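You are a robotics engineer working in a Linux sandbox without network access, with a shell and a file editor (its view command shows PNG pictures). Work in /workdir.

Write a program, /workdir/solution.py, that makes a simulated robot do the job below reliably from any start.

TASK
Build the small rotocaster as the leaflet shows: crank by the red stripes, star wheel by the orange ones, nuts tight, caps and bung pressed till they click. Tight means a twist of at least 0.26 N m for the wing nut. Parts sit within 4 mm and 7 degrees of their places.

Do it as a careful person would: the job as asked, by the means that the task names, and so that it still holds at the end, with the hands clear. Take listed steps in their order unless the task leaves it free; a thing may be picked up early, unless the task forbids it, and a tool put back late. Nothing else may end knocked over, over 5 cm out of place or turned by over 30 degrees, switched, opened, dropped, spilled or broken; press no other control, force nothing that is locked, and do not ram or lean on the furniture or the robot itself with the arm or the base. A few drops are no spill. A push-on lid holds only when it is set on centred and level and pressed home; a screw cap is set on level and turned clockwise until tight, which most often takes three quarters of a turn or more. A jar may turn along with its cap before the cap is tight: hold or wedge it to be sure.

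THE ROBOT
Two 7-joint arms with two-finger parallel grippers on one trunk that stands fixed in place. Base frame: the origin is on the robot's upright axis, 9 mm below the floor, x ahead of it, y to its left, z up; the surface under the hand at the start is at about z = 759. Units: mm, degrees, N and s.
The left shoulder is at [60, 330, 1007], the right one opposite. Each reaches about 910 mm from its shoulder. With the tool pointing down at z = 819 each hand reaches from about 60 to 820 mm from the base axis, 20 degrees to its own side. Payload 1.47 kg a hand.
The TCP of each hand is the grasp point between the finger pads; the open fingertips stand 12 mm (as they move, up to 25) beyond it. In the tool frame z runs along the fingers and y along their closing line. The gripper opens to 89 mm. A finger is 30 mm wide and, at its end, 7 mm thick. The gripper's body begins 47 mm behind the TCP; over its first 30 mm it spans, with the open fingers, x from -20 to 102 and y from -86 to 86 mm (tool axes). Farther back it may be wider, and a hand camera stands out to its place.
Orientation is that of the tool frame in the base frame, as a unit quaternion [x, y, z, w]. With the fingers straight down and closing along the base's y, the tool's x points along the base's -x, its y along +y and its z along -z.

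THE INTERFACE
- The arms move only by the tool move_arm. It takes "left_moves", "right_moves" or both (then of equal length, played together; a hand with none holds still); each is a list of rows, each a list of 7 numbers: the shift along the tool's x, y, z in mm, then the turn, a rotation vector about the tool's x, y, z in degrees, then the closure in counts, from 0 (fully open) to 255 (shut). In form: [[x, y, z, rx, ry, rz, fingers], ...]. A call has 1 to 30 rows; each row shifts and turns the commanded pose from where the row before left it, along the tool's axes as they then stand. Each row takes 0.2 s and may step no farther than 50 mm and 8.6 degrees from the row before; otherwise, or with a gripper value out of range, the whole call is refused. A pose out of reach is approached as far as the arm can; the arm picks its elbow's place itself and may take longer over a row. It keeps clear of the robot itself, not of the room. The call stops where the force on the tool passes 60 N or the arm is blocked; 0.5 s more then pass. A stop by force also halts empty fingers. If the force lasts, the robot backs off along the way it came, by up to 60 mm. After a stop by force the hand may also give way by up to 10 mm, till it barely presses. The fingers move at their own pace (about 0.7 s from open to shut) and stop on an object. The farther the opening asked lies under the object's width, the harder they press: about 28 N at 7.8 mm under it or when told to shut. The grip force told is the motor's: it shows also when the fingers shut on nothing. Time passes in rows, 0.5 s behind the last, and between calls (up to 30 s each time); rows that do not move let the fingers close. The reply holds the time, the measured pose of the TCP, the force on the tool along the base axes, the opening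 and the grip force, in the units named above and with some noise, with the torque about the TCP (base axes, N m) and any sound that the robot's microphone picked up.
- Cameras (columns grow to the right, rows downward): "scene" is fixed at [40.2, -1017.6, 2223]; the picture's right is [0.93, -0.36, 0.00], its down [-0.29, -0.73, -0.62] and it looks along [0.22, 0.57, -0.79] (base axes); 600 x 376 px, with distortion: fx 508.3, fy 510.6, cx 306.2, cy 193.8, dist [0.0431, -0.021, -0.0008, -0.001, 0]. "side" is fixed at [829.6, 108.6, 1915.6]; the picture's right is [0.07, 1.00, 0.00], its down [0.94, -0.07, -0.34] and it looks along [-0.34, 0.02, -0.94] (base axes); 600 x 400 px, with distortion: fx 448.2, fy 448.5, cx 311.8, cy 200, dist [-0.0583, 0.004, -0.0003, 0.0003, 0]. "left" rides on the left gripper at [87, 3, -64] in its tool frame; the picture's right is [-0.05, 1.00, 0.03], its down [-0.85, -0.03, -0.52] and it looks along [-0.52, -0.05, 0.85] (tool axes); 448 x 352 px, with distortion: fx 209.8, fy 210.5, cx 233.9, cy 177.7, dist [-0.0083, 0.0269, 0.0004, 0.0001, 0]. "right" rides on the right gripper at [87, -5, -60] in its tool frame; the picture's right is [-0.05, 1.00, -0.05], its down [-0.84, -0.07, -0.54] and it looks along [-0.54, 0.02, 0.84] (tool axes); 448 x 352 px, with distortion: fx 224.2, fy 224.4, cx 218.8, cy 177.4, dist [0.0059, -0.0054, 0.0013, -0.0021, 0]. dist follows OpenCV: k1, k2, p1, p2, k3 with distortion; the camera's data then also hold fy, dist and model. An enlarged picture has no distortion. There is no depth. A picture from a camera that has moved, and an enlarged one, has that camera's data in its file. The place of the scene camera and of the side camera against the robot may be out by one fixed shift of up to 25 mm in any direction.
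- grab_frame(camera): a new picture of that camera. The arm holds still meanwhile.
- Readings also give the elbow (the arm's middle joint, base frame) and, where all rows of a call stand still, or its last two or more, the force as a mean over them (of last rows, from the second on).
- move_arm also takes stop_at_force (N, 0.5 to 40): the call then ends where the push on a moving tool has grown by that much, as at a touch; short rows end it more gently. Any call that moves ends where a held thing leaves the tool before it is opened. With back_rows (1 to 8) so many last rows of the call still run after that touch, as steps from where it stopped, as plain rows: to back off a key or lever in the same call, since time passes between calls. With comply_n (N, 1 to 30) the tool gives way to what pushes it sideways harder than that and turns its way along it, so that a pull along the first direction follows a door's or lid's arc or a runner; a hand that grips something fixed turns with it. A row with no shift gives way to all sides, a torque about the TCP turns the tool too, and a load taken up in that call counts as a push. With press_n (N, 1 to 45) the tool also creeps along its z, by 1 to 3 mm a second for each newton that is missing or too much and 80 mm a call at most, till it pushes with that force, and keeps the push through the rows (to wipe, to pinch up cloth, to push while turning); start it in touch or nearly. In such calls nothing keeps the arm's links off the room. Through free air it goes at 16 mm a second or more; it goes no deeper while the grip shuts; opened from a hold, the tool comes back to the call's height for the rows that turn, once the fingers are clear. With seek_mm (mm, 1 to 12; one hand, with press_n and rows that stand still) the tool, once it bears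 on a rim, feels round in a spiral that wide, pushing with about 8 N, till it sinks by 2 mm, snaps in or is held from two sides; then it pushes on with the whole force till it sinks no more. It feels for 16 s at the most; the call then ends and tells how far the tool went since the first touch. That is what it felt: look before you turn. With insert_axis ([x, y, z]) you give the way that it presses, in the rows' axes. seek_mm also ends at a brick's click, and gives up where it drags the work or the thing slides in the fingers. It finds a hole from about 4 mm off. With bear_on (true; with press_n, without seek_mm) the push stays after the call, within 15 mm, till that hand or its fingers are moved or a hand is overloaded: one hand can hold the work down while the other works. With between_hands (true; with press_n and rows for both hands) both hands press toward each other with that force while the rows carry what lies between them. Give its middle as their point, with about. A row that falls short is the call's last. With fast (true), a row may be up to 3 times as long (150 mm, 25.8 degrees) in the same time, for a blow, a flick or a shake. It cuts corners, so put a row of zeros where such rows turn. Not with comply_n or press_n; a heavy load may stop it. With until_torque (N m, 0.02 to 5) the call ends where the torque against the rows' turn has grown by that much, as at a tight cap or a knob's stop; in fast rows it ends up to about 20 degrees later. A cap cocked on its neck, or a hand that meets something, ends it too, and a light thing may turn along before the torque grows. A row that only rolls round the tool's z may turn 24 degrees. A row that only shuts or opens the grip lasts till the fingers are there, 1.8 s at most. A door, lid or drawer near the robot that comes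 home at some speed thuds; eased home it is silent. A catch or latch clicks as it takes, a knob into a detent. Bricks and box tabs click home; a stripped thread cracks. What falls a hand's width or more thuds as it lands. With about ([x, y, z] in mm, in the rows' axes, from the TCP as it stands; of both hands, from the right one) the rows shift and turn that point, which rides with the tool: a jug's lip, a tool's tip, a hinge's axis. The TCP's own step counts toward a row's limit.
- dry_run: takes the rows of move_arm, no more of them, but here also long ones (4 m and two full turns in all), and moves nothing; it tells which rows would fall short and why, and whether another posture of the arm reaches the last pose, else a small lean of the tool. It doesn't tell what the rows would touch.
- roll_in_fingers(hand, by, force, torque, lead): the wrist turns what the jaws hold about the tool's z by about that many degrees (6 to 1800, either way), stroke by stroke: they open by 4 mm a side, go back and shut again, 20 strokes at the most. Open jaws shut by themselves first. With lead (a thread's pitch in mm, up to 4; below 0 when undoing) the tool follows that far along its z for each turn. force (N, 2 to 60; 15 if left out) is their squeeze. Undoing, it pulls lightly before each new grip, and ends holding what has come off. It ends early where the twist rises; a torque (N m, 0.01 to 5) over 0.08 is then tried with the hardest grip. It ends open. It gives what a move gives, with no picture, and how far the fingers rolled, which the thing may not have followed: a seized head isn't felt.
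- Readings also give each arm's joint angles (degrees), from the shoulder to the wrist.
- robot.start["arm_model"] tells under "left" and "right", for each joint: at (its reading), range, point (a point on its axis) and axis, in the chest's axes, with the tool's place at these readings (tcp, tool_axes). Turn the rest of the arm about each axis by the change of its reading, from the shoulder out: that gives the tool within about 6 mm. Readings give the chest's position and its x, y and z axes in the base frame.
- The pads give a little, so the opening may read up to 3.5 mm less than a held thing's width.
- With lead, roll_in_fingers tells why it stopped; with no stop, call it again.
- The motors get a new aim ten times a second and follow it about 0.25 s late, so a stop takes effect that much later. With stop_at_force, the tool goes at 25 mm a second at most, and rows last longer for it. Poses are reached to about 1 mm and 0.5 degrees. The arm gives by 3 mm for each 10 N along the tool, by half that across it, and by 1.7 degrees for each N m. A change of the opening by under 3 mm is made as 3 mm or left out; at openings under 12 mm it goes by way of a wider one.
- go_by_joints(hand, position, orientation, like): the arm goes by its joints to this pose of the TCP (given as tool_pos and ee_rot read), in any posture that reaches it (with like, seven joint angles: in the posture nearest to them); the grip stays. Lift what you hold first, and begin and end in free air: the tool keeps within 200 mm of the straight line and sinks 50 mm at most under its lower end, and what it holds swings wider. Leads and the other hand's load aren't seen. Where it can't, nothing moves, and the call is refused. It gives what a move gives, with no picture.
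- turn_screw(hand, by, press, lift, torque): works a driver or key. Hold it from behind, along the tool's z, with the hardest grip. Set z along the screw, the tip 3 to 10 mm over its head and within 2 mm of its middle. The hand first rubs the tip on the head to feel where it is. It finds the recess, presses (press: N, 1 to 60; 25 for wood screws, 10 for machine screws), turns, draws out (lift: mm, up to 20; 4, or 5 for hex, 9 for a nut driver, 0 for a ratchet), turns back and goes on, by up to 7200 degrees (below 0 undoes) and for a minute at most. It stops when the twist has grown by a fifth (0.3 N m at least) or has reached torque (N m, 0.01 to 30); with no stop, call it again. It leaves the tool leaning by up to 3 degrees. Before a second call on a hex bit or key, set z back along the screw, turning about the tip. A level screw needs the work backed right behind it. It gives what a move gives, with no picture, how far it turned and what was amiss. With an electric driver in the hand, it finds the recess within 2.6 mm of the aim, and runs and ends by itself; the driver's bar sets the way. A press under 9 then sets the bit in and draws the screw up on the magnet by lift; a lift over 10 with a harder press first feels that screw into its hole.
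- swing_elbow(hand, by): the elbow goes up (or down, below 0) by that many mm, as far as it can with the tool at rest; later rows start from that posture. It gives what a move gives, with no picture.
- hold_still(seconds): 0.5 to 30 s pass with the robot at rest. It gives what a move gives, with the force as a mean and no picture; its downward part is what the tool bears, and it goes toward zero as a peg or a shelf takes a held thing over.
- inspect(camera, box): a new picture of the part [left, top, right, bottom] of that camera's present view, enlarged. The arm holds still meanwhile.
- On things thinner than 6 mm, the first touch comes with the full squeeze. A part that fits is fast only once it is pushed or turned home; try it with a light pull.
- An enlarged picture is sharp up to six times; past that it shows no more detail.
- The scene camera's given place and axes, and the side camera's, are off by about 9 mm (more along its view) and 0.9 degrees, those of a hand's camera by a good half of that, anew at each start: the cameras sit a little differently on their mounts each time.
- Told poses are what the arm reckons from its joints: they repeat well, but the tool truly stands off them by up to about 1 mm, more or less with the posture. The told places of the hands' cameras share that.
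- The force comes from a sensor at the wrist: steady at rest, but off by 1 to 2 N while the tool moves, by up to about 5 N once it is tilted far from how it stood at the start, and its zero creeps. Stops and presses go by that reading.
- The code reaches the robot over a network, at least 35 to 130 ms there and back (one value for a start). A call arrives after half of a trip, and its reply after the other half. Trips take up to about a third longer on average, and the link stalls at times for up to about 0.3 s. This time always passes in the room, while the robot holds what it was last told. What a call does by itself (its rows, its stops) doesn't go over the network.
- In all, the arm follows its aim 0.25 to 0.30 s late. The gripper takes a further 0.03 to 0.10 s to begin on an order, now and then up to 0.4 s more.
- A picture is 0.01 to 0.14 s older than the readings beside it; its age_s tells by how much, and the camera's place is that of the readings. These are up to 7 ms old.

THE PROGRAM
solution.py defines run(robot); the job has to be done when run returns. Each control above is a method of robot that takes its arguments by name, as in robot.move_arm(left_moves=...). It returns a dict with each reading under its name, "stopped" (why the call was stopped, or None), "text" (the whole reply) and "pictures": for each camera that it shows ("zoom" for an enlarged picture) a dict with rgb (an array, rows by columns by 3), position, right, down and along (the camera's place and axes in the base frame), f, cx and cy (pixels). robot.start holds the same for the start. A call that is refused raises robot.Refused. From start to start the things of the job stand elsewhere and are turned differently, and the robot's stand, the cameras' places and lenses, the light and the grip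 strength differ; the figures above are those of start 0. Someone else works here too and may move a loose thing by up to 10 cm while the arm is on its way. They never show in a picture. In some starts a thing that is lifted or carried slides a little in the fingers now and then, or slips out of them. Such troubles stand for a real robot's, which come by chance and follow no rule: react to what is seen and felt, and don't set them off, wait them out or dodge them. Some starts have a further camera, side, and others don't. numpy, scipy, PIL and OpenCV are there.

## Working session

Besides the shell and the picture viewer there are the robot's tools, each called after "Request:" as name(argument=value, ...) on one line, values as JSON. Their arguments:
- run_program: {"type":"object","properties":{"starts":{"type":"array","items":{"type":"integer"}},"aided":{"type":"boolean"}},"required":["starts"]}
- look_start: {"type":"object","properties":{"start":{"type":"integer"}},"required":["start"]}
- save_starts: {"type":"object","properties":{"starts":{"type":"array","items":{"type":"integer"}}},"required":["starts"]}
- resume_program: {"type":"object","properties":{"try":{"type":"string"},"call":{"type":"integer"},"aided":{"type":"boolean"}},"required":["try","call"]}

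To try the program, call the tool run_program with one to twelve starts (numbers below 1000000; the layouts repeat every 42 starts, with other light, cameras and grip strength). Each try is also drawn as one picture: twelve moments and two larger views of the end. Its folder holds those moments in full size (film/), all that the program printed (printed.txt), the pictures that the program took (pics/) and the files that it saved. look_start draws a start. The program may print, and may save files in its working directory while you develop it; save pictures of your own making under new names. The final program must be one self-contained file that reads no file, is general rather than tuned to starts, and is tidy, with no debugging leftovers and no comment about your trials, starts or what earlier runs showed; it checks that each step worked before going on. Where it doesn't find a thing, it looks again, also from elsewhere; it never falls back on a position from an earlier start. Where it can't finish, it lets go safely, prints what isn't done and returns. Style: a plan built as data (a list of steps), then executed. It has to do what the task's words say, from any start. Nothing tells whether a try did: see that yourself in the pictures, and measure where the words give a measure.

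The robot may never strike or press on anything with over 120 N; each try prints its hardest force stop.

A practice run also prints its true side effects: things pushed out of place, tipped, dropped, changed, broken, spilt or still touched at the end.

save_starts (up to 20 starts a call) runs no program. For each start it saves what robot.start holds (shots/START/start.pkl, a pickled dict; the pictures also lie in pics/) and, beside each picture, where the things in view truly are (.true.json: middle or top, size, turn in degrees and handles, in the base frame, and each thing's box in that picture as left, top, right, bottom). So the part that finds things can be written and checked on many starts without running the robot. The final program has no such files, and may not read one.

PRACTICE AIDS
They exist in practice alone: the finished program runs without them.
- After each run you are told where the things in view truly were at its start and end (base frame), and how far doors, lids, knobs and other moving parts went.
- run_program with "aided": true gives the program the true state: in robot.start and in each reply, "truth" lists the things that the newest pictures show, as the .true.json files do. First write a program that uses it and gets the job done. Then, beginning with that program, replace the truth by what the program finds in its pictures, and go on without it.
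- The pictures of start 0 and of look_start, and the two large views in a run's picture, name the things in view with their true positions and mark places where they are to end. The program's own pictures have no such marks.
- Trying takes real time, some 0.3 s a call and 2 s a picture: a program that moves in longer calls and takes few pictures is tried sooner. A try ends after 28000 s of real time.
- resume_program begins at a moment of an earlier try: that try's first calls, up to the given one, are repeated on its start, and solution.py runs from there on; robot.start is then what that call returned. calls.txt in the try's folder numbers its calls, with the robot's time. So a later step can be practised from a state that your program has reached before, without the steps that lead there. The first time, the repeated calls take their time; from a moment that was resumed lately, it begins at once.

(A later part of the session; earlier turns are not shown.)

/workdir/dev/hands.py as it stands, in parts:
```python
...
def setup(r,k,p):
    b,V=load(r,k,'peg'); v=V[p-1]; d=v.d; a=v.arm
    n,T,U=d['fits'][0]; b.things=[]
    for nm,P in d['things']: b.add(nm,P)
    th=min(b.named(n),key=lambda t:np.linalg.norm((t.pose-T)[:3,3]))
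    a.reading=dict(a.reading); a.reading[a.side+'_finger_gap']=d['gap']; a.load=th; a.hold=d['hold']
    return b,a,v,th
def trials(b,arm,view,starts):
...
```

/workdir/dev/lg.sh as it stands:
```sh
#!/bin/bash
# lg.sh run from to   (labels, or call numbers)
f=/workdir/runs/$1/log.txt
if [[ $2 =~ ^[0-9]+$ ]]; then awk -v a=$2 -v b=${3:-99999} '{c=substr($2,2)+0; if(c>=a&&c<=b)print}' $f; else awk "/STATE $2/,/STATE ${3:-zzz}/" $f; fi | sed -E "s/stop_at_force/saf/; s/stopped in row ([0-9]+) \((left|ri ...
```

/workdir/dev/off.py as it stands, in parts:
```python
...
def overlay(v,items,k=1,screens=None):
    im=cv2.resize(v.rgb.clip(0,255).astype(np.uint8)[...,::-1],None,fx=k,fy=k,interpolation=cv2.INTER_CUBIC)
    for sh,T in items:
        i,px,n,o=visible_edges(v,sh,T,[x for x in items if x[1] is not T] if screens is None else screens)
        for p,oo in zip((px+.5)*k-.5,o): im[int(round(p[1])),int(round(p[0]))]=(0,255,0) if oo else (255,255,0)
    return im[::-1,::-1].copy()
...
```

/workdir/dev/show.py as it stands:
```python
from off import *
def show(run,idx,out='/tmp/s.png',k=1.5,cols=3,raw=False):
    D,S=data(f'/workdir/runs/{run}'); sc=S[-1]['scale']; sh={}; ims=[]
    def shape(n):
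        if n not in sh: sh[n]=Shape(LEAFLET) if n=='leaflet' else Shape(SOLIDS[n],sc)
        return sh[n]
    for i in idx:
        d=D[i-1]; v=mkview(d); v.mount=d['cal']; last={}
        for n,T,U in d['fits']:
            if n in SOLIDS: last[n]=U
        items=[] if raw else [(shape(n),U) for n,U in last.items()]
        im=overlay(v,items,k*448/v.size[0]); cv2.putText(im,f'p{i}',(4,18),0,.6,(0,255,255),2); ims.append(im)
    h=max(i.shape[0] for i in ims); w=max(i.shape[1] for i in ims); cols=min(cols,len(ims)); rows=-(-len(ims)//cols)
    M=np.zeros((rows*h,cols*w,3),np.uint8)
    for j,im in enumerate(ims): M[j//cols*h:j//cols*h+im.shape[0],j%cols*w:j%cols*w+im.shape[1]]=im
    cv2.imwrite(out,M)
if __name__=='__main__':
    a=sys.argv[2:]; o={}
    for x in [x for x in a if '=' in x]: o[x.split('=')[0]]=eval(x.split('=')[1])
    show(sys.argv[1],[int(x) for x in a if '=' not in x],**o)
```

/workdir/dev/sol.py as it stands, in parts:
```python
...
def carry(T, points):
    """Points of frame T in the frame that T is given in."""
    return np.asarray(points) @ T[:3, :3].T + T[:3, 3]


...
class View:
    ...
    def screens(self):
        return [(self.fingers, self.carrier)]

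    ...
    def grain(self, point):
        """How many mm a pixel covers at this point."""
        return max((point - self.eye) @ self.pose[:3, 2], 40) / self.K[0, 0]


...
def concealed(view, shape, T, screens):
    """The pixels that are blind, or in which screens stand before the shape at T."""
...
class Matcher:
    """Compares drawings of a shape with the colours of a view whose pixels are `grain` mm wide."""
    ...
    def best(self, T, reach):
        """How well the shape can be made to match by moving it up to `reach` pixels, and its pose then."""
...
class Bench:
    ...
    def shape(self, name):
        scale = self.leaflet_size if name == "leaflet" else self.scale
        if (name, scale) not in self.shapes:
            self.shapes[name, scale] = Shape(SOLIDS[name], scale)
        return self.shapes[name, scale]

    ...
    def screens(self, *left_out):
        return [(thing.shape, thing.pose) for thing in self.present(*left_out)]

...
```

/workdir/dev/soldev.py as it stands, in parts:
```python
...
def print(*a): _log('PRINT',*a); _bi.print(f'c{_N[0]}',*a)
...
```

View /tmp/s.png

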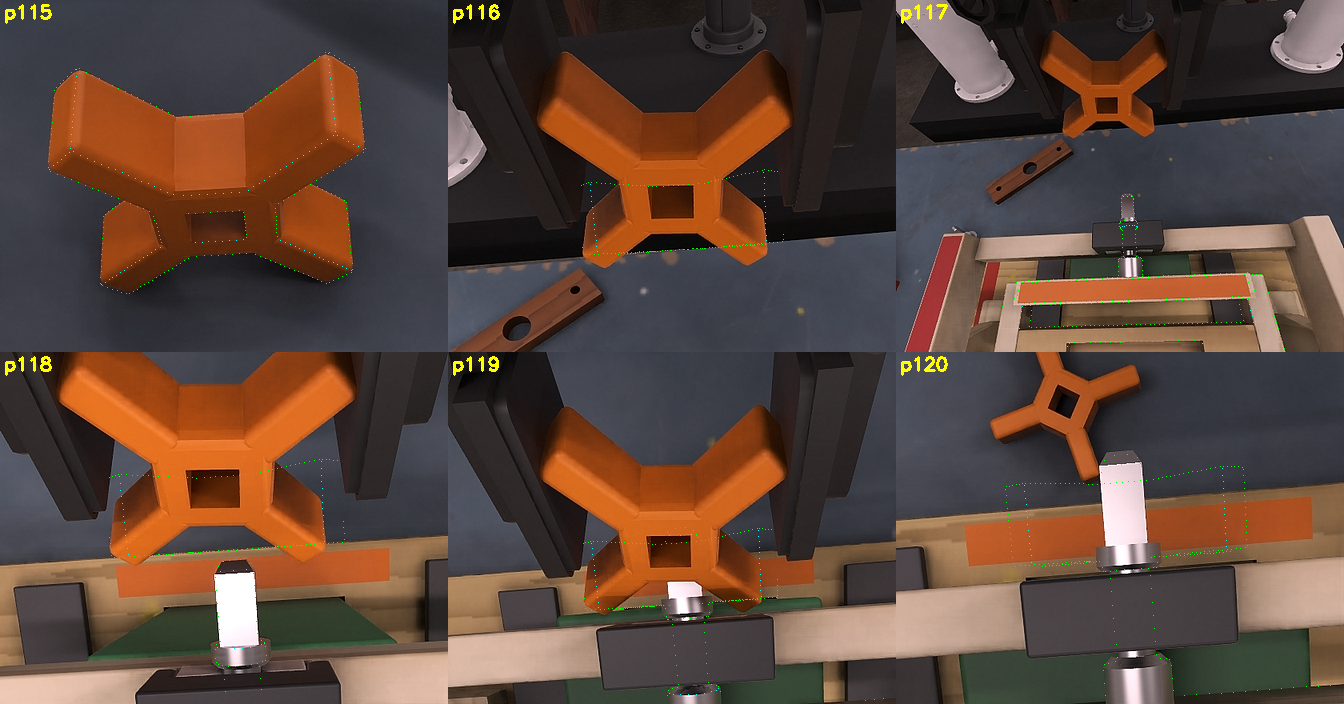

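```bash
cd /workdir && cat src/d_arm.py src/c_vision.py
```

```text
# ---------------------------------------------------------------------------
# An arm with its gripper and camera
# ---------------------------------------------------------------------------

FULL_GAP = 88.8
GIVE = 0.5  # mm that the arm yields for each newton
MOST_PRESS = 45  # N; a harder push has to be made by going deeper
DOWN = np.diag([1.0, -1.0, -1.0])


class Trouble(Exception):
    """Something didn't work out; the step is looked at afresh."""


def tool_axes(yaw, lean=(0, 0, 0)):
    """Fingers down with the camera toward `yaw`, then leaning by a rotation vector."""
    return turn(lean) @ turn(Z * yaw) @ DOWN


def yaw_of(T):
    """The yaw that the tool would have if it were set upright."""
    return heading(turn(unit(np.cross(Z, T[:3, 2])) * angle(-Z, T[:3, 2])) @ T[:3, 0])


def tip_reach(gap):
    """How far the fingertips stand beyond the TCP; the fingers swing on links."""
    return np.sqrt(55 ** 2 - ((gap - 18) / 2) ** 2) - 29.9


@functools.lru_cache(maxsize=None)
def hand_boxes(gap):
    """The hand as (low corner, high corner) boxes in the tool frame; the first four are the fingers."""
    tip, half = tip_reach(gap), gap / 2
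    finger = np.array([[(-16, half, tip - 42), (16, half + 7, tip)],
                       [(-8.5, half, tip - 46), (8.5, half + 13.5, tip - 8)],
                       [(-14, half + 1, tip - 75), (14, half + 26, tip - 41)],
                       [(-14, half + 1, tip - 85), (14, half + 38, tip - 49)],
                       [(-8, half + 1, tip - 95), (8, min(half + 51, 86), tip - 57)]])
    other = (finger * [1, -1, 1])
    fingers = np.stack([finger, np.sort(other, axis=1)], 1).reshape(-1, 2, 3)
    body = [[(-24, -52, -80), (24, 52, -47)], [(-40, -52, -160), (40, 52, -80)],
            [(-60, -17, -127), (-30, 17, -76)], [(70, -22, -108), (112, 22, -64)],
            [(35, -8, -130), (80, 8, -88)], [(-46, -46, -290), (46, 46, -160)]]
    return np.vstack([fingers, body])


def box_corners(boxes):
    picks = np.array(list(itertools.product((0, 1), repeat=3)))
    return boxes[:, picks, [0, 1, 2]].reshape(-1, 3)


def box_distance(boxes, points):
    """The least distance between any of the boxes and any of the points."""
    if not len(points):
        return np.inf
    apart = np.maximum(np.maximum(boxes[:, None, 0] - points, points - boxes[:, None, 1]), 0)
    return np.sqrt(np.einsum("bpj,bpj->bp", apart, apart).min())


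def sensitivity(tool, pivots, axes):
    """How the tool shifts and turns for a degree about each of the axes."""
    return np.c_[np.radians(np.cross(axes, tool[:3, 3] - pivots)), axes].T


class Arm:
    def __init__(self, robot, side):
        self.robot, self.side, self.reading = robot, side, robot.start
        self.outward = 1 if side == "left" else -1
        model = robot.start["arm_model"][side]
        chest = pose(robot.start["chest position"], np.array(robot.start["chest axes"]).T)
        self.zero, self.limits = np.array(model["at"]), np.array(model["range"])
        self.pivots, self.axes = carry(chest, model["point"]), unit(model["axis"]) @ chest[:3, :3].T
        self.zero_tool = chest @ pose(model["tcp"], np.array(model["tool_axes"]).T)
        self.shoulder, self.joint_errors = self.pivots[0], np.zeros(7)
        self.lens = View(robot.start["pictures"][side], self.tool)
        self.told_mount = self.mount = self.lens.mount
        self.aim, self.doubt, self.closure = self.tool, 1.0, 0
        self.parking = pose((280, self.outward * 680, 1120), tool_axes(self.outward * 57))
        self.load, self.hold, self.held_gap = None, None, 0.0
        self.idle_force, self.idle_twist, self.heard = np.zeros(3), 0.0, ""

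    @property
    def told_tool(self):
        return pose(self.read("tool_pos"), Rotation.from_quat(self.read("ee_rot")).as_matrix())

    @property
    def tool(self):
        return nudged(self.told_tool, self.jacobian(self.read("joint angles")) @ self.joint_errors)

    @property
    def gap(self):
        return float(self.read("finger_gap"))

    @property
    def force(self):
        return self.read("contact_force") - self.idle_force

    @property
    def twist(self):
        """The torque against a clockwise turn, as seen from above."""
        return self.read("moment")[2] - self.idle_twist

    @property
    def wanted_gap(self):
        return FULL_GAP * (1 - self.closure / 255)

    def read(self, name):
        return np.array(self.reading[f"{self.side}_{name}"], float)

    # Kinematics

    def chain(self, joints):
        """The tool's pose and each joint's pivot and axis at these joint angles."""
        R, p, pivots, axes = np.eye(3), np.zeros(3), [], []
        for pivot, axis, by in zip(self.pivots, self.axes, joints - self.zero):
            pivots.append(R @ pivot + p)
            axes.append(R @ axis)
            R = R @ turn(axis * by)
            p = pivots[-1] - R @ pivot
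        return pose(p, R) @ self.zero_tool, np.array(pivots), np.array(axes)

    def jacobian(self, joints):
        return sensitivity(*self.chain(joints))

    def solve(self, T, joints):
        """Joint angles near the given ones that put the tool at T, or None."""
        weights = np.array([1, 1, 1, 4, 4, 4])
        for _ in range(30):
            tool, pivots, axes = self.chain(joints)
            error = twist_between(tool, T) * weights
            if np.abs(error).max() < 0.5:
                return joints
            J = sensitivity(tool, pivots, axes) * weights[:, None]
            step = J.T @ np.linalg.solve(J @ J.T + 0.02 * np.eye(6), error)
            joints = joints + step / max(1, np.abs(step).max() / 20)
        return None

    def adopt(self, mount, joint_errors):
        """Goes by this calibration from now on."""
        self.mount, self.joint_errors = mount, joint_errors
        self.aim, self.doubt = self.tool, 1.0

    def bearing(self, T):
        return heading(T[:3, 3] - self.shoulder)

    def elbow_up(self, T):
        """The elbow-up joint angles for a tool pose, or None."""
        wrist = T[:3, 3] - 247 * T[:3, 2] - self.shoulder
        if np.linalg.norm(wrist) > 720:
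            return None
        bearing = heading(wrist)
        roll = wrap(yaw_of(T) - bearing)
        joints = self.solve(T, np.array([-self.outward * bearing, 10, 0, 105, 0, 65, self.outward * roll]))
        return None if joints is None else np.r_[joints[:6], wrap(joints[6])]

    def posture(self, T):
        """The joint angles for a tool pose, or None if it is out of easy reach."""
        joints = self.elbow_up(T)
        return joints if joints is not None and self.slack(joints) > 0 else None

    def forearm(self, T):
        """Points from about the elbow to the wrist, with the tool at T."""
        back = T[:3, 3] - 247 * T[:3, 2]
        part_way = 0.42 * (back - self.shoulder)
        elbow = self.shoulder + part_way + Z * np.sqrt(max(295 ** 2 - part_way @ part_way, 0))
        return np.linspace(elbow, back + 76 * unit(np.cross(T[:3, 2], np.cross(elbow - back, T[:3, 2]))), 9)

    def slack(self, joints):
        """About how many degrees the joints keep from their ends, from odd postures, and from the other arm."""
        ends = np.minimum(joints - self.limits[:, 0], self.limits[:, 1] - joints)
        from_other_arm = np.linalg.norm((self.chain(joints)[1] - self.shoulder * [1, -1, 1])[:, :2], axis=1).min()
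        return min(ends.min() - 4, ends[6] - 12, joints[1] + 66, 62 - abs(joints[2]), joints[3] - 40, 140 - joints[5],
                   (from_other_arm - 270) / 3)

    def within_reach(self, T):
        """T, drawn toward the shoulder or pushed off it as far as the wrist needs."""
        wrist = T[:3, 3] - 247 * T[:3, 2] - self.shoulder
        out, farthest = np.hypot(*wrist[:2]), np.sqrt(max(655 ** 2 - wrist[2] ** 2, 250 ** 2))
        if not 210 < out < farthest and self.posture(T) is None:
            return shifted(T, unit(wrist * [1, 1, 0]) * (np.clip(out, 210, farthest) - out))
        return T

    def way_to(self, T):
        """The tool's poses while the joints turn evenly from where they are to their elbow-up angles for T."""
        now, then = self.read("joint angles"), self.elbow_up(T)
        if then is None:
            raise Trouble(f"the {self.side} arm can't reach that far")
        steps = int((np.abs(then - now) / [3, 3, 3, 3, 6, 6, 7.5]).max()) + 2
        return [self.aim, *[self.chain(joints)[0] for joints in np.linspace(now, then, steps)[1:-1]], T]

    # Moving

    def rows(self, path, stride):
        """Rows of move_arm that lead from the commanded pose through the poses of the path."""
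        rows, here = [], self.aim
        for T in path:
            shift, by = T[:3, 3] - here[:3, 3], rotvec(inverse(here) @ T)
            n = int(np.ceil(max(np.linalg.norm(shift) / stride, np.linalg.norm(by) / 8.4) - 1e-6))
            if np.abs([*shift, *by[:2]]).max() < 1e-6:
                shift, by, n = 0 * shift, by * Z, int(np.ceil(abs(by[2]) / 23))
            rows += [[*shift / n @ here[:3, :3] @ turn(by * i / n), *by / n] for i in range(n)]
            here = T
        return rows

    def set_gap(self, gap):
        """The opening that the fingers take from the next move on."""
        self.closure = int(np.clip(round(255 * (1 - gap / FULL_GAP)), 0, 255))

    def call(self, control, **arguments):
        try:
            reply = getattr(self.robot, control)(**arguments)
        except self.robot.Refused as refusal:
            raise Trouble(f"the {self.side} arm refused: {refusal}") from refusal
        self.heard += reply.get("heard") or ""
        return reply

    def note(self, reading):
        """Takes in the reply to a move; returns why the move was stopped, if it was."""
        self.reading = reading
        if self.load and self.gap < 0.6 * self.held_gap:
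            thing, self.load, self.aim, self.doubt = self.load, None, self.tool, 9.0
            thing.pose, thing.astray = self.tool @ self.hold, True
            raise Trouble(f"the {thing.name} has slipped out of the fingers")
        return reading["stopped"]

    def send(self, rows, **options):
        rows = [[float(v) for v in row] + [self.closure] for row in rows]
        return self.note(self.call("move_arm", **{self.side + "_moves": rows}, **options))

    def move(self, *path, stride=45, **options):
        """Goes through free air; True unless something stopped it."""
        rows = self.rows(path, stride) + [[0] * 6]
        self.doubt += (0.003 * np.linalg.norm(path[-1][:3, 3] - self.aim[:3, 3])) ** 2 + 1e-3
        self.aim = path[-1]
        if any(self.send(rows[i:i + 30], **options) for i in range(0, len(rows), 30)):
            self.aim, self.doubt = self.tool, 1.0
            return False
        miss = twist_between(self.aim, self.tool)
        arrived = np.abs(miss).max() < 2.5 or self.doubt > 5
        gain = self.doubt / (self.doubt + 0.12) if arrived else 1.0
        self.aim = nudged(self.aim, miss * np.repeat([gain, max(gain, 0.5)], 3))
        self.doubt = 0.12 * gain
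        return arrived

    def settle(self, T, point, way):
        """Goes to T, and tries again while this point of the tool ends off the line along `way`."""
        for _ in range(4):
            self.move(T)
            miss = carry(T, point) - carry(self.tool, point)
            if np.linalg.norm(np.cross(miss, way)) < 0.35 and abs(miss @ way) < 3:
                return
            T = shifted(T, -0.4 * way)
        if np.linalg.norm(miss) > 3:
            raise Trouble(f"the {self.side} hand can't get to its place")

    def tare(self):
        self.idle_force, self.idle_twist = self.read("contact_force"), self.read("moment")[2]

    def advance(self, way, distance, force, stride=4.0):
        """Goes straight on till it is pushed back with this force; True if it was."""
        n = int(np.clip(distance / stride, 1, 29)) + 1
        touched = self.send([[*way @ self.aim[:3, :3] * distance / n, 0, 0, 0]] * n, stop_at_force=force)
        gone = (self.tool - self.aim)[:3, 3] @ way if touched else distance
        self.aim = shifted(self.aim, way * gone)
        return bool(touched)

    def press(self, way, force, path=(), rest=5, **options):
        """Pushes along `way` with this force, all along the path; returns why it was stopped, if it was."""
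        rows = self.rows(path, 3) + [[0] * 6] * rest
        stopped = self.send(rows, press_n=float(np.clip(force - self.idle_force @ way, 1, MOST_PRESS)),
                            insert_axis=(way @ self.aim[:3, :3]).tolist(), **options)
        aim = path[-1] if path else self.aim
        self.aim = self.tool if stopped else shifted(aim, way * (((self.tool - aim)[:3, 3] - GIVE * self.force) @ way))
        self.doubt = 9.0
        if force > MOST_PRESS and not stopped:
            self.move(shifted(self.aim, way * (force - MOST_PRESS) * 0.3), stride=0.5)
        return stopped

    def yielded(self, way):
        """The commanded pose, moved so as to take most of the sideways strain off the hand."""
        return shifted(self.aim, 0.25 * (self.force - way * (self.force @ way)))

    def ease(self, way):
        """Stops pushing."""
        self.press(way, 1, rest=4 + int(np.linalg.norm(self.force) / 6))
        self.move(self.tool, stride=3)

    def room_to_roll(self, sense):
        """How many degrees the wrist may still roll clockwise (+1) or the other way (-1)."""
        return 158 + sense * self.outward * self.read("joint angles")[6]

    def grip(self, gap):
        self.set_gap(gap)
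        self.send([[0] * 6] * 2)

    def rejoin(self, T):
        """Goes to T by the joints, ending elbow-up; False if there is no way."""
        joints = self.posture(T)
        T = nudged(T, -self.jacobian(joints) @ self.joint_errors)
        try:
            reading = self.call("go_by_joints", hand=self.side, position=T[:3, 3].tolist(), like=joints.tolist(),
                                orientation=Rotation.from_matrix(T[:3, :3]).as_quat().tolist())
        except Trouble:
            return False
        stopped = self.note(reading)
        self.aim, self.doubt = self.tool, 1.0
        if stopped:
            raise Trouble(f"the {self.side} arm was held up on its way")
        return True

    # Looking

    def fingers(self):
        """The fingers as a shape, to tell what they hide; a little enlarged unless that would cover a thin load."""
        margin = np.array([-0.7, -0.2, -0.2] if 1.5 < self.gap < 6 else [1.2] * 3)
        return Screen([box(*extents.T) for extents in hand_boxes(self.gap)[:6] + [-margin, margin]])

    def picture(self, window=None):
        """A picture from the hand: all of it, or the window (left, top, right, bottom) enlarged."""
        if window is None:
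            picture = self.call("grab_frame", camera=self.side)["pictures"][self.side]
        else:
            window = [int(round(v)) for v in window]
            picture = self.call("inspect", camera=self.side, box=window)["pictures"]["zoom"]
        told, jacobian = camera_pose(picture) @ inverse(self.told_mount), self.jacobian(self.read("joint angles"))
        view = View(picture, nudged(told, jacobian @ self.joint_errors), self.mount)
        view.arm, view.fingers, view.told, view.jacobian = self, self.fingers(), told, jacobian
        return view

    def look(self, points, margin=1.25):
        """An enlarged picture that takes in these points."""
        size = self.lens.size
        pixels = np.clip(self.lens.project(points, self.tool @ self.mount), 0, size)
        half = size * np.clip((np.ptp(pixels, axis=0) * margin / size).max(), 1 / 6, 0.995) / 2
        middle = np.clip((pixels.min(0) + pixels.max(0)) / 2, half, size - half)
        return self.picture([*middle - half, *middle + half])

    def with_camera_at(self, eye, R):
        return pose(eye - R @ self.mount[:3, 3], R)
# ---------------------------------------------------------------------------
# Pictures, and fitting shapes to their edges
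# ---------------------------------------------------------------------------


class View:
    """A picture without distortion; its camera sits at `mount` on something at `carrier`."""

    def __init__(self, picture, carrier=np.eye(4), mount=None):
        self.K = np.array([[picture["f"], 0, picture["cx"] - 0.5],
                           [0, picture.get("fy", picture["f"]), picture["cy"] - 0.5], [0, 0, 1]])
        self.rgb = np.asarray(picture["rgb"]).astype(np.float32)
        if "dist" in picture:
            self.rgb = cv2.undistort(self.rgb, self.K, np.array(picture["dist"], float))
        self.size = np.array(self.rgb.shape[1::-1])
        self.carrier, self.outlines = carrier, {}
        self.arm = self.fingers = self.told = self.jacobian = None  # who took it, and how that arm stood
        self.mount = inverse(carrier) @ camera_pose(picture) if mount is None else mount
        self.light = cv2.GaussianBlur((self.rgb + 10) ** 2, (0, 0), 0.7)

    @property
    def pose(self):
        return self.carrier @ self.mount

    @property
    def screens(self):
        return [(self.fingers, self.carrier)]

    @property
    def eye(self):
        return self.pose[:3, 3]

    def palette(self):
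        return Palette(self)

    def project(self, points, camera=None):
        p = carry(inverse(self.pose if camera is None else camera), points) @ self.K.T
        return p[..., :2] / np.maximum(p[..., 2:], 1.0)

    def shows(self, pixels, margin=0):
        return ((pixels >= margin) & (pixels <= self.size - 1 - margin)).all(-1)

    def rays(self, pixels):
        pixels = np.asarray(pixels, float)
        flat = (pixels - self.K[:2, 2]) / np.diag(self.K)[:2]
        return np.concatenate([flat, np.ones_like(flat[..., :1])], -1) @ self.pose[:3, :3].T

    def on_level(self, pixels, z):
        rays = self.rays(pixels)
        return self.eye + rays * (z - self.eye[2]) / np.minimum(rays[..., 2:], -1e-3)

    def grain(self, point):
        """How many mm a pixel covers at this point."""
        return max((point - self.eye) @ self.pose[:3, 2], 40) / self.K[0, 0]


def camera_pose(picture):
    axes = np.array([picture["right"], picture["down"], picture["along"]], float).T
    return pose(picture["position"], Rotation.from_matrix(axes).as_matrix())


def sample(image, pixels):
    pixels = np.asarray(pixels, np.float32)
    flat = pixels.reshape(len(pixels), -1, 2)
    values = cv2.remap(image, flat, None, cv2.INTER_LINEAR, borderMode=cv2.BORDER_REPLICATE)
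    return values.reshape(pixels.shape[:-1] + image.shape[2:])


def unhidden(points, eye, screens):
    """Which points are in plain sight past the (shape, pose) pairs in screens."""
    free = np.ones(len(points), bool)
    for shape, T in screens:
        off_line = np.cross(carry(T, shape.middle) - eye, unit(points - eye))
        near = free & (np.linalg.norm(off_line, axis=1) < shape.radius)
        if near.any():
            back = inverse(T)
            free[near] = ~shape.hides(carry(back, points[near]), carry(back, eye))
    return free


def visible_edges(view, shape, T, screens=(), most=10000):
    """Edge points that the view should show: indices, pixels, outward normals, is on the outline."""
    eye = carry(inverse(T), view.eye)
    facing = np.einsum("nkj,nj->nk", shape.sides, unit(eye - shape.points))
    outline = (facing.max(1) > 0) & (facing.min(1) <= 0)
    points = carry(T, shape.points)
    pixels = view.project(points)
    crease = ~shape.smooth & (facing.min(1) > 0.12)
    index = np.flatnonzero((outline | crease) & view.shows(pixels, 3))
    index = index[::len(index) // most + 1]
    lifted = carry(T, shape.points[index] + (BEVEL + 0.05) * shape.sides[index].sum(1))
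    index = index[unhidden(lifted, view.eye, [(shape, T), *view.screens, *screens])]
    pixels = pixels[index]
    along = unit(view.project(carry(T, shape.points[index] + 0.1 * shape.tangents[index])) - pixels)
    normals = along[:, ::-1] * [1, -1]
    front = shape.sides[index, facing[index].argmax(1)]
    inward = np.cross(front, shape.tangents[index])
    inward *= -np.sign((inward * shape.sides[index].sum(1)).sum(1))[:, None]
    inside = view.project(carry(T, shape.points[index] + 0.1 * inward)) - pixels
    normals *= np.where((normals * inside).sum(1) > 0, -1, 1)[:, None]
    return index, pixels, normals, outline[index]


def edge_profiles(view, pixels, normals, steps):
    """How strong an edge lies at each inner step along the normals: in light, and in grey levels."""
    along = normals[:, None, None, ::-1] * [1, -1] * np.array([-2.5, -1, 1, 2.5])[:, None, None]
    strips = sample(view.light, pixels[:, None, None] + along + normals[:, None, None] * steps[:, None])
    one, other = (strips[:, 0] + strips[:, 1]) / 2, (strips[:, 2] + strips[:, 3]) / 2
    agreement = np.einsum("nsc,nsc->ns", one[:, 2:] - one[:, :-2], other[:, 2:] - other[:, :-2])
    contrast = np.sqrt(np.maximum(agreement, 0))
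    return contrast, contrast / (2 * np.sqrt((one + other)[:, 1:-1] @ np.full(3, 1 / 6)))


def find_edges(view, pixels, normals, reach):
    """For each pixel, how far along its normal the likeliest edge lies, and that edge's contrast."""
    if not len(pixels):
        return np.zeros((2, 0))
    steps = np.arange(-int(reach) - 2, int(reach) + 3)
    contrast, levels = edge_profiles(view, pixels, normals, steps)
    before, here, after = contrast[:, :-2], contrast[:, 1:-1], contrast[:, 2:]
    steps, levels = steps[2:-2], ((here >= before) & (here > after)) * levels[:, 1:-1]
    rows, best = np.arange(len(pixels)), (levels / (levels + 12) * np.exp(-(steps / reach) ** 2)).argmax(1)
    before, here, after = before[rows, best], here[rows, best], after[rows, best]
    fine = np.clip((after - before) / np.maximum(2 * (2 * here - before - after), 1e-6), -0.5, 0.5)
    return steps[best] + fine, levels[rows, best]


def edge_motions(view, shape, T, frame, screens, most):
    """Visible edge pixels, their normals, and how far each moves per mm or degree that the frame moves."""
    index, pixels, normals, _ = visible_edges(view, shape, T, screens, most)
    points, axes = carry(T, shape.points[index]), frame[:3, :3].T[:, None]
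    moves = np.concatenate([axes + 0 * points, np.radians(np.cross(axes, points - frame[:3, 3]))])
    return pixels, normals, ((view.project(points + moves * 1e-3) - pixels) * normals).sum(-1).T * 1e3


def rough_step(shape, T, views, frame, spread, screens, slack):
    """The move, in units of the spread, that brings the most edges onto edges up to `slack` mm away."""
    profiles, motions, half = [], [], 24
    for view in views:
        pixels, normals, motion = edge_motions(view, shape, T, frame, screens, 60 + 150 // len(views))
        if len(pixels):
            stride = max(slack / view.grain(carry(T, shape.middle)) / half, 0.6)
            levels = edge_profiles(view, pixels, normals, np.arange(-half - 1, half + 2) * stride)[1]
            profiles.append(levels / (levels + 12))
            motions.append(motion * spread / stride)
    best, random = np.zeros((1, 6)), np.random.default_rng(0)
    for width, blur in ((1, 4), (0.5, 3), (0.3, 2), (0.17, 1), (0.1, 1), (0.05, 0)) if profiles else ():
        wide = cv2.blur(cv2.dilate(np.vstack(profiles), np.ones((1, blur | 1))), (2 * blur + 1, 1))
        trials = np.vstack([best, np.resize(best, (500, 6)) + random.normal(0, 0.6 * width, (500, 6))])
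        at = np.clip(trials @ np.vstack(motions).T + half + 0.5, 0, 2 * half).astype(int)
        scores = wide[np.arange(len(wide)), at].mean(1) - 0.008 * (trials ** 2).sum(1)
        best = trials[np.argsort(-scores)[:15]]
    return best[0]


def fit(shape, T, views, spread, screens=(), slack=0.0, axes=np.eye(3), pivot=None):
    """The pose near T at which the shape's edges lie best on those in the pictures.

    spread tells how far it may be shifted along the axes and turned about them round the pivot;
    slack, in mm, how far to search for edges that may be more than a millimetre off.
    """
    frame = pose(carry(T, shape.middle) if pivot is None else pivot, axes)
    within, spread = inverse(frame) @ T, np.array(spread, float)
    views = [view for view in views if view.shows(view.project(carry(T, shape.skin))).any()]
    x = rough_step(shape, T, views, frame, spread, screens, slack) if slack else np.zeros(6)
    for reach in (1.5 + slack / 10, 1 + slack / 30, 0.6, None):
        moved = frame @ nudged(np.eye(4), x * spread)
        T = moved @ within
        if reach is None or not views:
            return T
        rows = []
        for view in views:
            pixels, normals, motion = edge_motions(view, shape, T, moved, screens, 400)
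            grain = view.grain(carry(T, shape.middle))
            noise, pixel_reach = np.hypot(0.35, 0.15 / grain), np.clip(reach / grain, 2, 20)
            offsets, contrast = find_edges(view, pixels, normals, pixel_reach)
            weights = np.clip((contrast - 2) / 10, 0, 1) * min(1, 40 / (len(pixels) + 1)) / noise ** 2
            rows.append(np.c_[motion * spread, offsets, weights, np.tile([2 * noise, pixel_reach], (len(pixels), 1))])
        J, (offsets, weights, finest, widest) = np.vstack(rows)[:, :6], np.vstack(rows)[:, 6:].T
        step = np.zeros(6)
        for k in range(1, 9):
            w = weights / (1 + ((J @ step - offsets) / np.maximum(finest, widest / k)) ** 2) ** 2
            step = np.linalg.solve(J.T @ (J * w[:, None]) + np.eye(6), J.T @ (w * offsets) - x)
        x = x + step


def on_table(slack, turning=5):
    """The spread of a thing that may have been pushed about, but lies as it lay."""
    return [slack, slack, 0.001, 0.001, 0.001, turning]


def support(shape, T, views, screens=()):
    """The share of the shape's visible edges that the pictures do show; all directions count alike."""
    borne, total = 0.0, 3.0
    for view in views:
        _, pixels, normals, outline = visible_edges(view, shape, T, screens, 400)
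        tolerance = np.hypot(0.9, 0.4 / view.grain(carry(T, shape.middle)))
        offsets, contrast = find_edges(view, pixels, normals, 2 * tolerance)
        crowding = ((normals @ normals.T) ** 4).mean(1) if len(pixels) else 1
        weights = np.where(outline, 0.5, 0.25) / np.maximum(crowding, 0.12)
        borne += weights @ (np.clip((contrast - 1) / 3, 0, 1) / (1 + (offsets / tolerance) ** 4))
        total += weights.sum()
    return borne / total
```

```bash
cd /workdir/dev && cat hands.py; cat log.py | sed -n 1,200p | cut -c1-220
```

```text
from off import *
import re
def cases(pattern,runs):
    for r in sorted(glob.glob(f'/workdir/runs/{runs}')):
        first=False
        for l in open(r+'/log.txt'):
            if ' take ' in l: first=True
            m=re.search(r' p(\d+)\] +hand ([a-z ]+) \[',l)
            if m and first:
                first=False
                if re.search(pattern,m.group(2)): yield int(r[-20:].split('/')[-1][:3]),int(r.split('start')[1]),int(m.group(1))
def setup(r,k,p):
    b,V=load(r,k,'peg'); v=V[p-1]; d=v.d; a=v.arm
    n,T,U=d['fits'][0]; b.things=[]
    for nm,P in d['things']: b.add(nm,P)
    th=min(b.named(n),key=lambda t:np.linalg.norm((t.pose-T)[:3,3]))
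    a.reading=dict(a.reading); a.reading[a.side+'_finger_gap']=d['gap']; a.load=th; a.hold=d['hold']
    return b,a,v,th
def trials(b,arm,view,starts):
    thing, tool, screens = arm.load, view.carrier, b.screens(arm.load)
    pads = tool @ pose(Z * (tip_reach(arm.gap) - 6)); thing.pose = tool @ arm.hold
    within, plain = inverse(pads) @ thing.pose, exposure(view, thing.shape, thing.pose, screens)
    def trial(slide, swing, spread, slack):
        T = nudged(pads, [0, 0, -slide, *tool[:3, 1] * swing]) @ within
        T = fit(thing.shape, T, [view], spread, screens, slack, tool[:3, :3], pads[:3, 3])
        moved, borne = twist_between(pads, T @ inverse(within)), support(thing.shape, T, [view], screens)
        oddness = (0.03 * (max(moved[2], 0) + np.log1p(np.linalg.norm(moved[:3]))) + 0.003 * np.linalg.norm(moved[3:])
                   + 0.004 * slack + 0.3 * max(plain - exposure(view, thing.shape, T, screens), 0))
        return borne, explained(view, thing.shape, T, concealed(view, thing.shape, T, screens)), oddness, moved[2], moved[3:]@tool[:3,1], T
    return [trial(0, 0, [0.8, 0.5, 0.4, 0.2, 0.5, 0.2], 2)]+[trial(s, w, [0.9 + s / 8, 0.5, 2.5, 0.4, 4.5, 0.4], 6.5) for s,w in starts]
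if __name__=='__main__':
    C=list(cases('bung','02[78]*')) if sys.argv[1]=='b' else [(24,1,69),(24,1,138),(25,2,116),(26,6,49),(26,7,64),(27,11,124),(27,19,58),(28,16,70),(26,8,94),(27,18,95),(26,3,210)]
    ims=[]
    for r,k,p in C:
        b,a,v,th=setup(r,k,p); R=trials(b,a,v,itertools.product(range(0,30,5),(0,-12,12,-25,25)))
        f=lambda t:'b%.2f a%.2f o%.2f z%.0f r%.0f'%t[:5]
        best=max(R,key=lambda t:t[0]**.5*t[1]-t[2] if t[0]>.5 else -1); b2=max(R,key=lambda t:t[0]-t[2])
        print(r,k,th.name,f(R[0]),'|',f(best) if best is not R[0] else '=','|',f(b2) if b2 is not R[0] else '=')
        ims.append(overlay(v,[(th.shape,R[0][-1])],340/v.size[0]))
    if sys.argv[1]=='b': cv2.imwrite('/tmp/s.png',np.vstack([np.hstack([i[:260] for i in ims[j:j+4]]) for j in (0,4)]))
import pickle,time as _t,traceback as _tb,os as _os,re as _re,builtins as _bi
_T0=_t.time(); _V=[]; _S=[]; _N=[0]
def _log(*a):
    with open('log.txt','a') as f: _bi.print(f'[{_t.time()-_T0:.0f}s c{_N[0]} p{len(_V)}]',*[round(float(x),2) if isinstance(x,(float,np.floating)) else x for x in a],file=f)
def print(*a): _log('PRINT',*a); _bi.print(f'c{_N[0]}',*a)
np.set_printoptions(precision=2,suppress=True,linewidth=200)
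class _Robot:
    def __init__(s,r,start): s.r=r; s.start=start; s.Refused=r.Refused
    def __getattr__(s,n):
        def f(**k):
            if _os.path.exists('/workdir/STOP') or _t.time()-_T0>_LIMIT: raise RuntimeError('stopped')
            try: o=getattr(s.r,n)(**k)
            except s.Refused as e: _log(' REFUSED',n,str(e)[:200]); raise
            _N[0]+=1
            with open('texts.txt','a') as g: _bi.print(_N[0],n,{a:b for a,b in k.items() if 'moves' not in a},'\n',o['text'],file=g)
            if n in('grab_frame','inspect'): return o
            side=k.get('hand') or ('left' if 'left_moves' in k else 'right')
            known=('left_','right_','chest','clock','text','pictures','stopped','left joints','right joints','truth','hardest','stops so')
            extra={a:str(v)[:170] for a,v in o.items() if not a.startswith(known)}
            opt={a:b for a,b in k.items() if 'moves' not in a and a not in('hand','insert_axis','position','like','orientation','about')}
            if o.get('stopped') or extra or 'press_n' in opt or 'until_torque' in opt or n!='move_arm':
                _log('  ',n[:4],side[0],opt,'->',(o.get('stopped') or '')[:110],extra or '',np.array(o[side+'_tool_pos']),'F',np.array(o[side+'_contact_force']),'M',np.array(o[side+'_moment']),'g',o[side+'_finger_gap'])
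            return o
        return f
def _keep(rgb):
    with open('rgb.bin','ab') as f:
        data=cv2.imencode('.png',rgb.round().clip(0,255).astype(np.uint8))[1].tobytes(); at=f.tell(); f.write(data); return at,len(data)
_pic=Arm.picture
def _picture(self,window=None):
    v=_pic(self,window); v.number=len(_V)
    _V.append(dict(name='wide' if window is None else 'zoom',side=self.side,K=v.K,rgb=_keep(v.rgb),carrier=v.carrier,told=v.told,jacobian=v.jacobian,mount=self.told_mount,cal=self.mount,gap=self.gap,things=[(t.name,t.pos
    return v
Arm.picture=_picture
def _note(tag,thing,T,U,view):
    d=_V[view.number]; d['fits'].append((thing.name,T,U)); p=carry(T,thing.shape.middle); R=view.carrier[:3,:3]
    _log('   '+tag,thing.name,((carry(U@inverse(T),p)-p)@R).round(1),(rotvec(U@inverse(T))@R).round(1),'sup',support(thing.shape,U,[view],_B[0].screens(thing)))
def _wrap(name):
    def deco(g):
        f=globals()[name]; globals()[name]=lambda *a,**k: g(f,*a,**k)
    return deco
_look=Arm.look; _L=[None]
def _look2(self,*a): _L[0]=_look(self,*a); return _L[0]
Arm.look=_look2
@_wrap('sight')
def _(f,b,arm,t,*a):
    r=f(b,arm,t,*a); _note('sight',t,t.pose,r[0],_L[0]); return r
@_wrap('fit_in_hand')
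def _(f,b,arm,v,*a):
    T=v.carrier@arm.hold
    try: return f(b,arm,v,*a)
    finally: _note('hand',arm.load,T,v.carrier@arm.hold,v)
@_wrap('host_in')
def _(f,b,v,host,place):
    U=f(b,v,host,place); _note('host',host,host.pose,U,v); return U
@_wrap('feel_in')
def _(f,*a):
    r=f(*a); _log('  SHORT',r); return r
@_wrap('twist')
def _(f,b,nut,by,pace,**k):
    r=f(b,nut,by,pace,**k); a=b.active; _log(' TWIST',by,pace,k,r,'h',nut_height(nut),'yaw',heading(a.tool[:3,0]),a.twist,a.gap); return r
@_wrap('take')
def _(f,b,t,p):
    _log(' take',t.name,p.arm.side,p.cost,[int(round(angle((T@inverse(p.hold))[:3,2],-Z))) for T in(p.start,p.goal)],'w',p.width,t.middle.round()); return f(b,t,p)
@_wrap('set_down')
def _(f,b,arm,T): _log(' set_down',T[:3,3].round()); return f(b,arm,T)
@_wrap('examine')
def _(f,b,t):
    T=t.pose; r=f(b,t); _log(' examine',t.name,r,t.middle.round(1),t.pose[2,:3])
    for d in _V[-3:]: d['fits'].append((t.name,T,t.pose))
    return r
@_wrap('candidates')
def _(f,b,n,v,thorough=False):
    th=thorough; r=f(b,n,v,th)
    if th or _S: _log(' cand',n,th,*[(round(float(s),2),T[:3,3].round().astype(int).tolist()) for s,T in r[:4]])
    return r
@_wrap('check')
def _(f,b,step,*a):
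    t=b.placed[step.label]; T=t.pose; n=len(_V)
    r=f(b,step,*a); rel=inverse(t.host.pose)@t.pose; _V[n]['fits'].append((t.name,T,t.pose))
    _log('  CHECK',_M[0].round(1))
_M=[0]
@_wrap('offset_from_place')
def _(f,*a): _M[0]=f(*a); return _M[0]
@_wrap('carry_out')
def _(f,b,step):
    i=_CO[0]; _CO[0]+=1
    if RESUME and i<_AT[0]: return True
    if step.label==UNTIL: raise RuntimeError('until')
    _AT[0]=i; _state(b,step.label); return f(b,step)
@_wrap('put_in')
def _(f,b,step):
    f(b,step); _state(b)
@_wrap('draw_out')
def _(f,arm,*a):
    f(arm,*a); _log('  DRAW fast',arm.load.fast)
@_wrap('take_bearings')
def _(f,b,k):
    r=f(b,k); _log('  BEARINGS',bool(r),b.scale,b.placed['board'].pose[:3,3] if b.placed else '',*[twist_between(a.told_mount,a.mount).round(1) for a in b.arms],*[a.joint_errors for a in b.arms]); return r
@_wrap('recover')
def _(f,b):
    f(b); _state(b)
@_wrap('survey')
def _(f,b):
    if not RESUME: f(b); _log('surveyed',b.scale,b.table,missing(b))
@_wrap('read_leaflet')
def _(f,b):
    if not RESUME:
        b.caps=f(b); _log('leaflet',b.caps)
        leaf=b.named('leaflet')[0]; v=b.active.look(leaf.corners[:8],1.05); _V[-1]['name']='leaflet'
    return b.caps
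@_wrap('blue_spread')
def _(f,*a):
    r=f(*a); _log(' blue',r); return r
_B=[None]; _AT=[0]; _CO=[0]
class _P(pickle.Pickler):
    def persistent_id(s,o):
        if isinstance(o,_Robot): return 'robot'
        if isinstance(o,Shape): return 'shape'
        if isinstance(o,View): return 'view'
        if isinstance(o,type) and o.__name__ in('Bench','Arm','Thing','Step'): return o.__name__
class _U(pickle.Unpickler):
    def persistent_load(s,i): return globals().get(i) if i[0].isupper() else None
def _state(b,label=''):
    import io,zlib; f=io.BytesIO(); sh,b.shapes=b.shapes,{}; _P(f).dump(b); b.shapes=sh
    _S.append(dict(label=label,step=_AT[0],bench=zlib.compress(f.getvalue(),1),scale=b.scale,table=b.table,call=_N[0],pic=len(_V)))
    _log('== STATE',label) if label else _log('  (state)')
def _thaw(s,fresh):
    import io,zlib; b=_U(io.BytesIO(zlib.decompress(s['bench']))).load()
    b.__dict__={**fresh.__dict__,**b.__dict__}
    for t in b.things:
        t.shape=b.shape(t.name); t.__dict__={**Thing(t.name,t.shape,t.pose).__dict__,**t.__dict__}
    for a,o in zip(b.arms,fresh.arms): a.robot,a.lens=o.robot,o.lens; a.__dict__={**o.__dict__,**a.__dict__}
    return b
_run=run; _init=Bench.__init__
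def _init2(self,robot):
    _init(self,robot); _B[0]=self
    if RESUME:
        s=[s for s in pickle.load(open(f'/workdir/runs/{RESUME[0]}/states.pkl','rb')) if s['call']==RESUME[1]][-1]
        self.__dict__=_thaw(s,self).__dict__; _N[0]=s['call']; _AT[0]=s['step']
Bench.__init__=_init2
RESUME=UNTIL=None; _LIMIT=3000
def run(robot):
    start=pickle.load(open(f'/workdir/runs/{RESUME[0]}/start.pkl','rb')) if RESUME else robot.start
    pickle.dump(dict(start),open('start.pkl','wb'))
    try: _run(_Robot(robot,start))
    except Exception: _log(_tb.format_exc()); print(_tb.format_exc()[-120:])
    finally:
        _state(_B[0],'end'); pickle.dump((_V,_S),open('data.pkl','wb')); pickle.dump(_S,open('states.pkl','wb')); print('real',round(_t.time()-_T0),'cpu',round(_t.process_time()),'pics',len(_V))
```

```bash
cd /workdir/dev && cat > t1.py <<'E'
from hands import *
b,a,v,th=setup(34,102,116)
st=list(itertools.product(range(0,45,5),(0,-12,12,-25,25)))
R=trials(b,a,v,st)
scr=b.screens(th)
for s,t in zip([None]+st,R):
    T=t[-1]; hid=concealed(v,th.shape,T,scr)
    col=Matcher(v,th.shape,hid,v.grain(carry(T,th.shape.middle))).best(T,0)[0]
    if t[0]>.3 or s is None or s[0]==0: print(s,'b%.2f a%.2f o%.2f z%.0f r%.0f'%t[:5],'col %.2f'%col)
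ims=[overlay(v,[(th.shape,T)],1) for T in (v.carrier@a.hold,R[0][-1],R[1][-1])]
cv2.imwrite('/tmp/s.png',np.hstack(ims))
E
python3 t1.py
```

```text
None b0.38 a0.61 o0.07 z1 r0 col 0.30
(0, 0) b0.45 a0.70 o0.17 z3 r3 col 0.31
(0, -12) b0.49 a0.66 o0.17 z3 r-7 col 0.31
(0, 12) b0.43 a0.67 o0.15 z2 r6 col 0.30
(0, -25) b0.29 a0.34 o0.13 z-3 r-20 col 0.04
(0, 25) b0.47 a0.71 o0.18 z2 r27 col 0.30
(5, -12) b0.33 a0.31 o0.13 z-6 r-17 col 0.04
(5, 12) b0.33 a0.46 o0.07 z-0 r11 col 0.26
(5, -25) b0.33 a0.36 o0.16 z-6 r-25 col 0.06
(5, 25) b0.32 a0.41 o0.18 z-8 r30 col 0.02
(10, 0) b0.32 a0.45 o0.10 z-7 r4 col 0.01
(10, -12) b0.41 a0.43 o0.14 z-9 r-15 col 0.04
(10, 12) b0.36 a0.41 o0.14 z-12 r11 col -0.02
(10, -25) b0.33 a0.36 o0.16 z-7 r-25 col 0.06
(15, -12) b0.38 a0.41 o0.16 z-12 r-18 col 0.05
(15, 12) b0.37 a0.41 o0.14 z-13 r11 col -0.02
(15, -25) b0.51 a0.43 o0.23 z-14 r-39 col 0.20
(15, 25) b0.33 a0.36 o0.19 z-12 r27 col 0.01
(20, 12) b0.34 a0.40 o0.14 z-16 r10 col -0.02
(20, -25) b0.38 a0.48 o0.21 z-17 r-32 col 0.19
```

View /tmp/s.png

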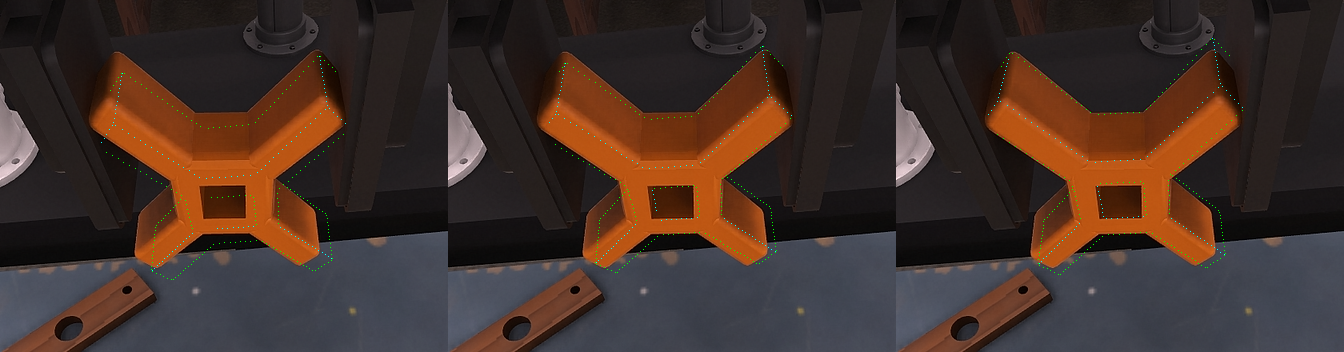

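```bash
cd /workdir && dev/lg.sh 034_start87 60 270 | grep -v go_b | cut -c1-170 | head -60
```

```text
[c62 p25] blue [5.67 46.13]
[c62 p25] leaflet (black cap, blue cap)
[c63 p26] == STATE peg
[c63 p26] take peg right .08 [0, 0] w 13.04 [536. -431. 766.]
[c66 p27] sight peg [.5 .3 .] [-. . -3.1] sup .92
[c74 p28] hand peg [.9 . -.6] [-.1 -.1 -.] sup .92
[c75 p29] sight board [.1 -.1 .] [. . .] sup .88
[c79 p30] hand peg [.1 . -.] [-.1 . -.] sup .92
[c79 p30] host board [-.1 . -.3] [-. . -.] sup .76
[c82 p30] r {saf: 3} TOUCH [480. 36.1 797.3] F [.4 -.1 .3] M [.05 .02 .] g 12.7
[c83 p30] r {p6} [480.2 36.1 797.2] F [-2.7 -1.7 6.8] M [-.01 .16 .] g 12.7
[c83 p30] SHORT .22
[c84 p30] r {p1} [480.1 36.1 797.3] F [.1 .1 .] M [. . .] g 12.7
[c86 p31] hand peg [-.1 . -.2] [. -.2 .] sup .84
[c86 p31] host board [-3.6 -.1 -.3] [. -. -.1] sup .78
[c86 p31] (state)
[c90 p32] host board [2.1 .8 .6] [. . -.1] sup .78
[c97 p35] examine peg .25 [505.8 38. 779.7] [.36 .64 .68]
[c97 p35] PRINT peg: the peg doesnt sit in its place
[c99 p35] (state)
[c105 p38] cand peg False
[c111 p41] cand peg True (0.3, [660, -360, 774]) (0.25, [673, -255, 774]) (0.24, [631, -368, 774]) (0.23, [480, 36, 763])
[c121 p44] examine peg .21 [661.5 -385.5 772.7] [.19 .93 -.31]
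[c131 p47] examine peg .31 [672.4 -267.6 772.5] [-.84 -.38 -.39]
[c152 p57] cand peg True (0.26, [676, -385, 774]) (0.25, [640, -382, 774]) (0.23, [652, -370, 768]) (0.22, [650, -385, 768])
[c160 p60] examine peg .19 [645.9 -369.7 787.7] [.13 -.49 .86]
[c167 p63] examine peg .32 [486.4 41.2 774.3] [.38 -.03 -.93]
[c188 p73] cand peg True (0.3, [656, -258, 774]) (0.24, [635, -377, 774]) (0.24, [649, -337, 774]) (0.22, [682, -375, 774])
[c194 p76] examine peg .19 [493.7 -33.7 796.4] [-.72 .2 -.67]
[c200 p79] examine peg .25 [493.4 95.4 770.3] [.61 .57 -.54]
[c200 p79] cand peg True
[c221 p89] cand peg True (0.13, [633, -386, 774]) (0.12, [553, -25, 770]) (0.11, [479, 37, 763]) (0.1, [633, -381, 774])
[c228 p92] examine peg .21 [660.8 -384.5 773.3] [.19 -.98 -.09]
[c249 p102] cand peg True (0.19, [657, -258, 774]) (0.15, [575, -39, 763]) (0.15, [645, -375, 768]) (0.14, [645, -374, 768])
[c258 p105] examine peg .31 [655.7 -281.9 770.3] [.22 -.98 -.01]
[c264 p108] examine peg .21 [566.5 -40.3 780.7] [-.43 .9 -.05]
[c264 p108] PRINT peg: no peg lies so that it can be taken
[c266 p108] (state)
[c266 p108] cand peg True
```

```bash
cd /workdir/dev && python3 show.py 034_start87 30 31 32 33 34 35 k=1 cols=3
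```

```text
(no output)
```

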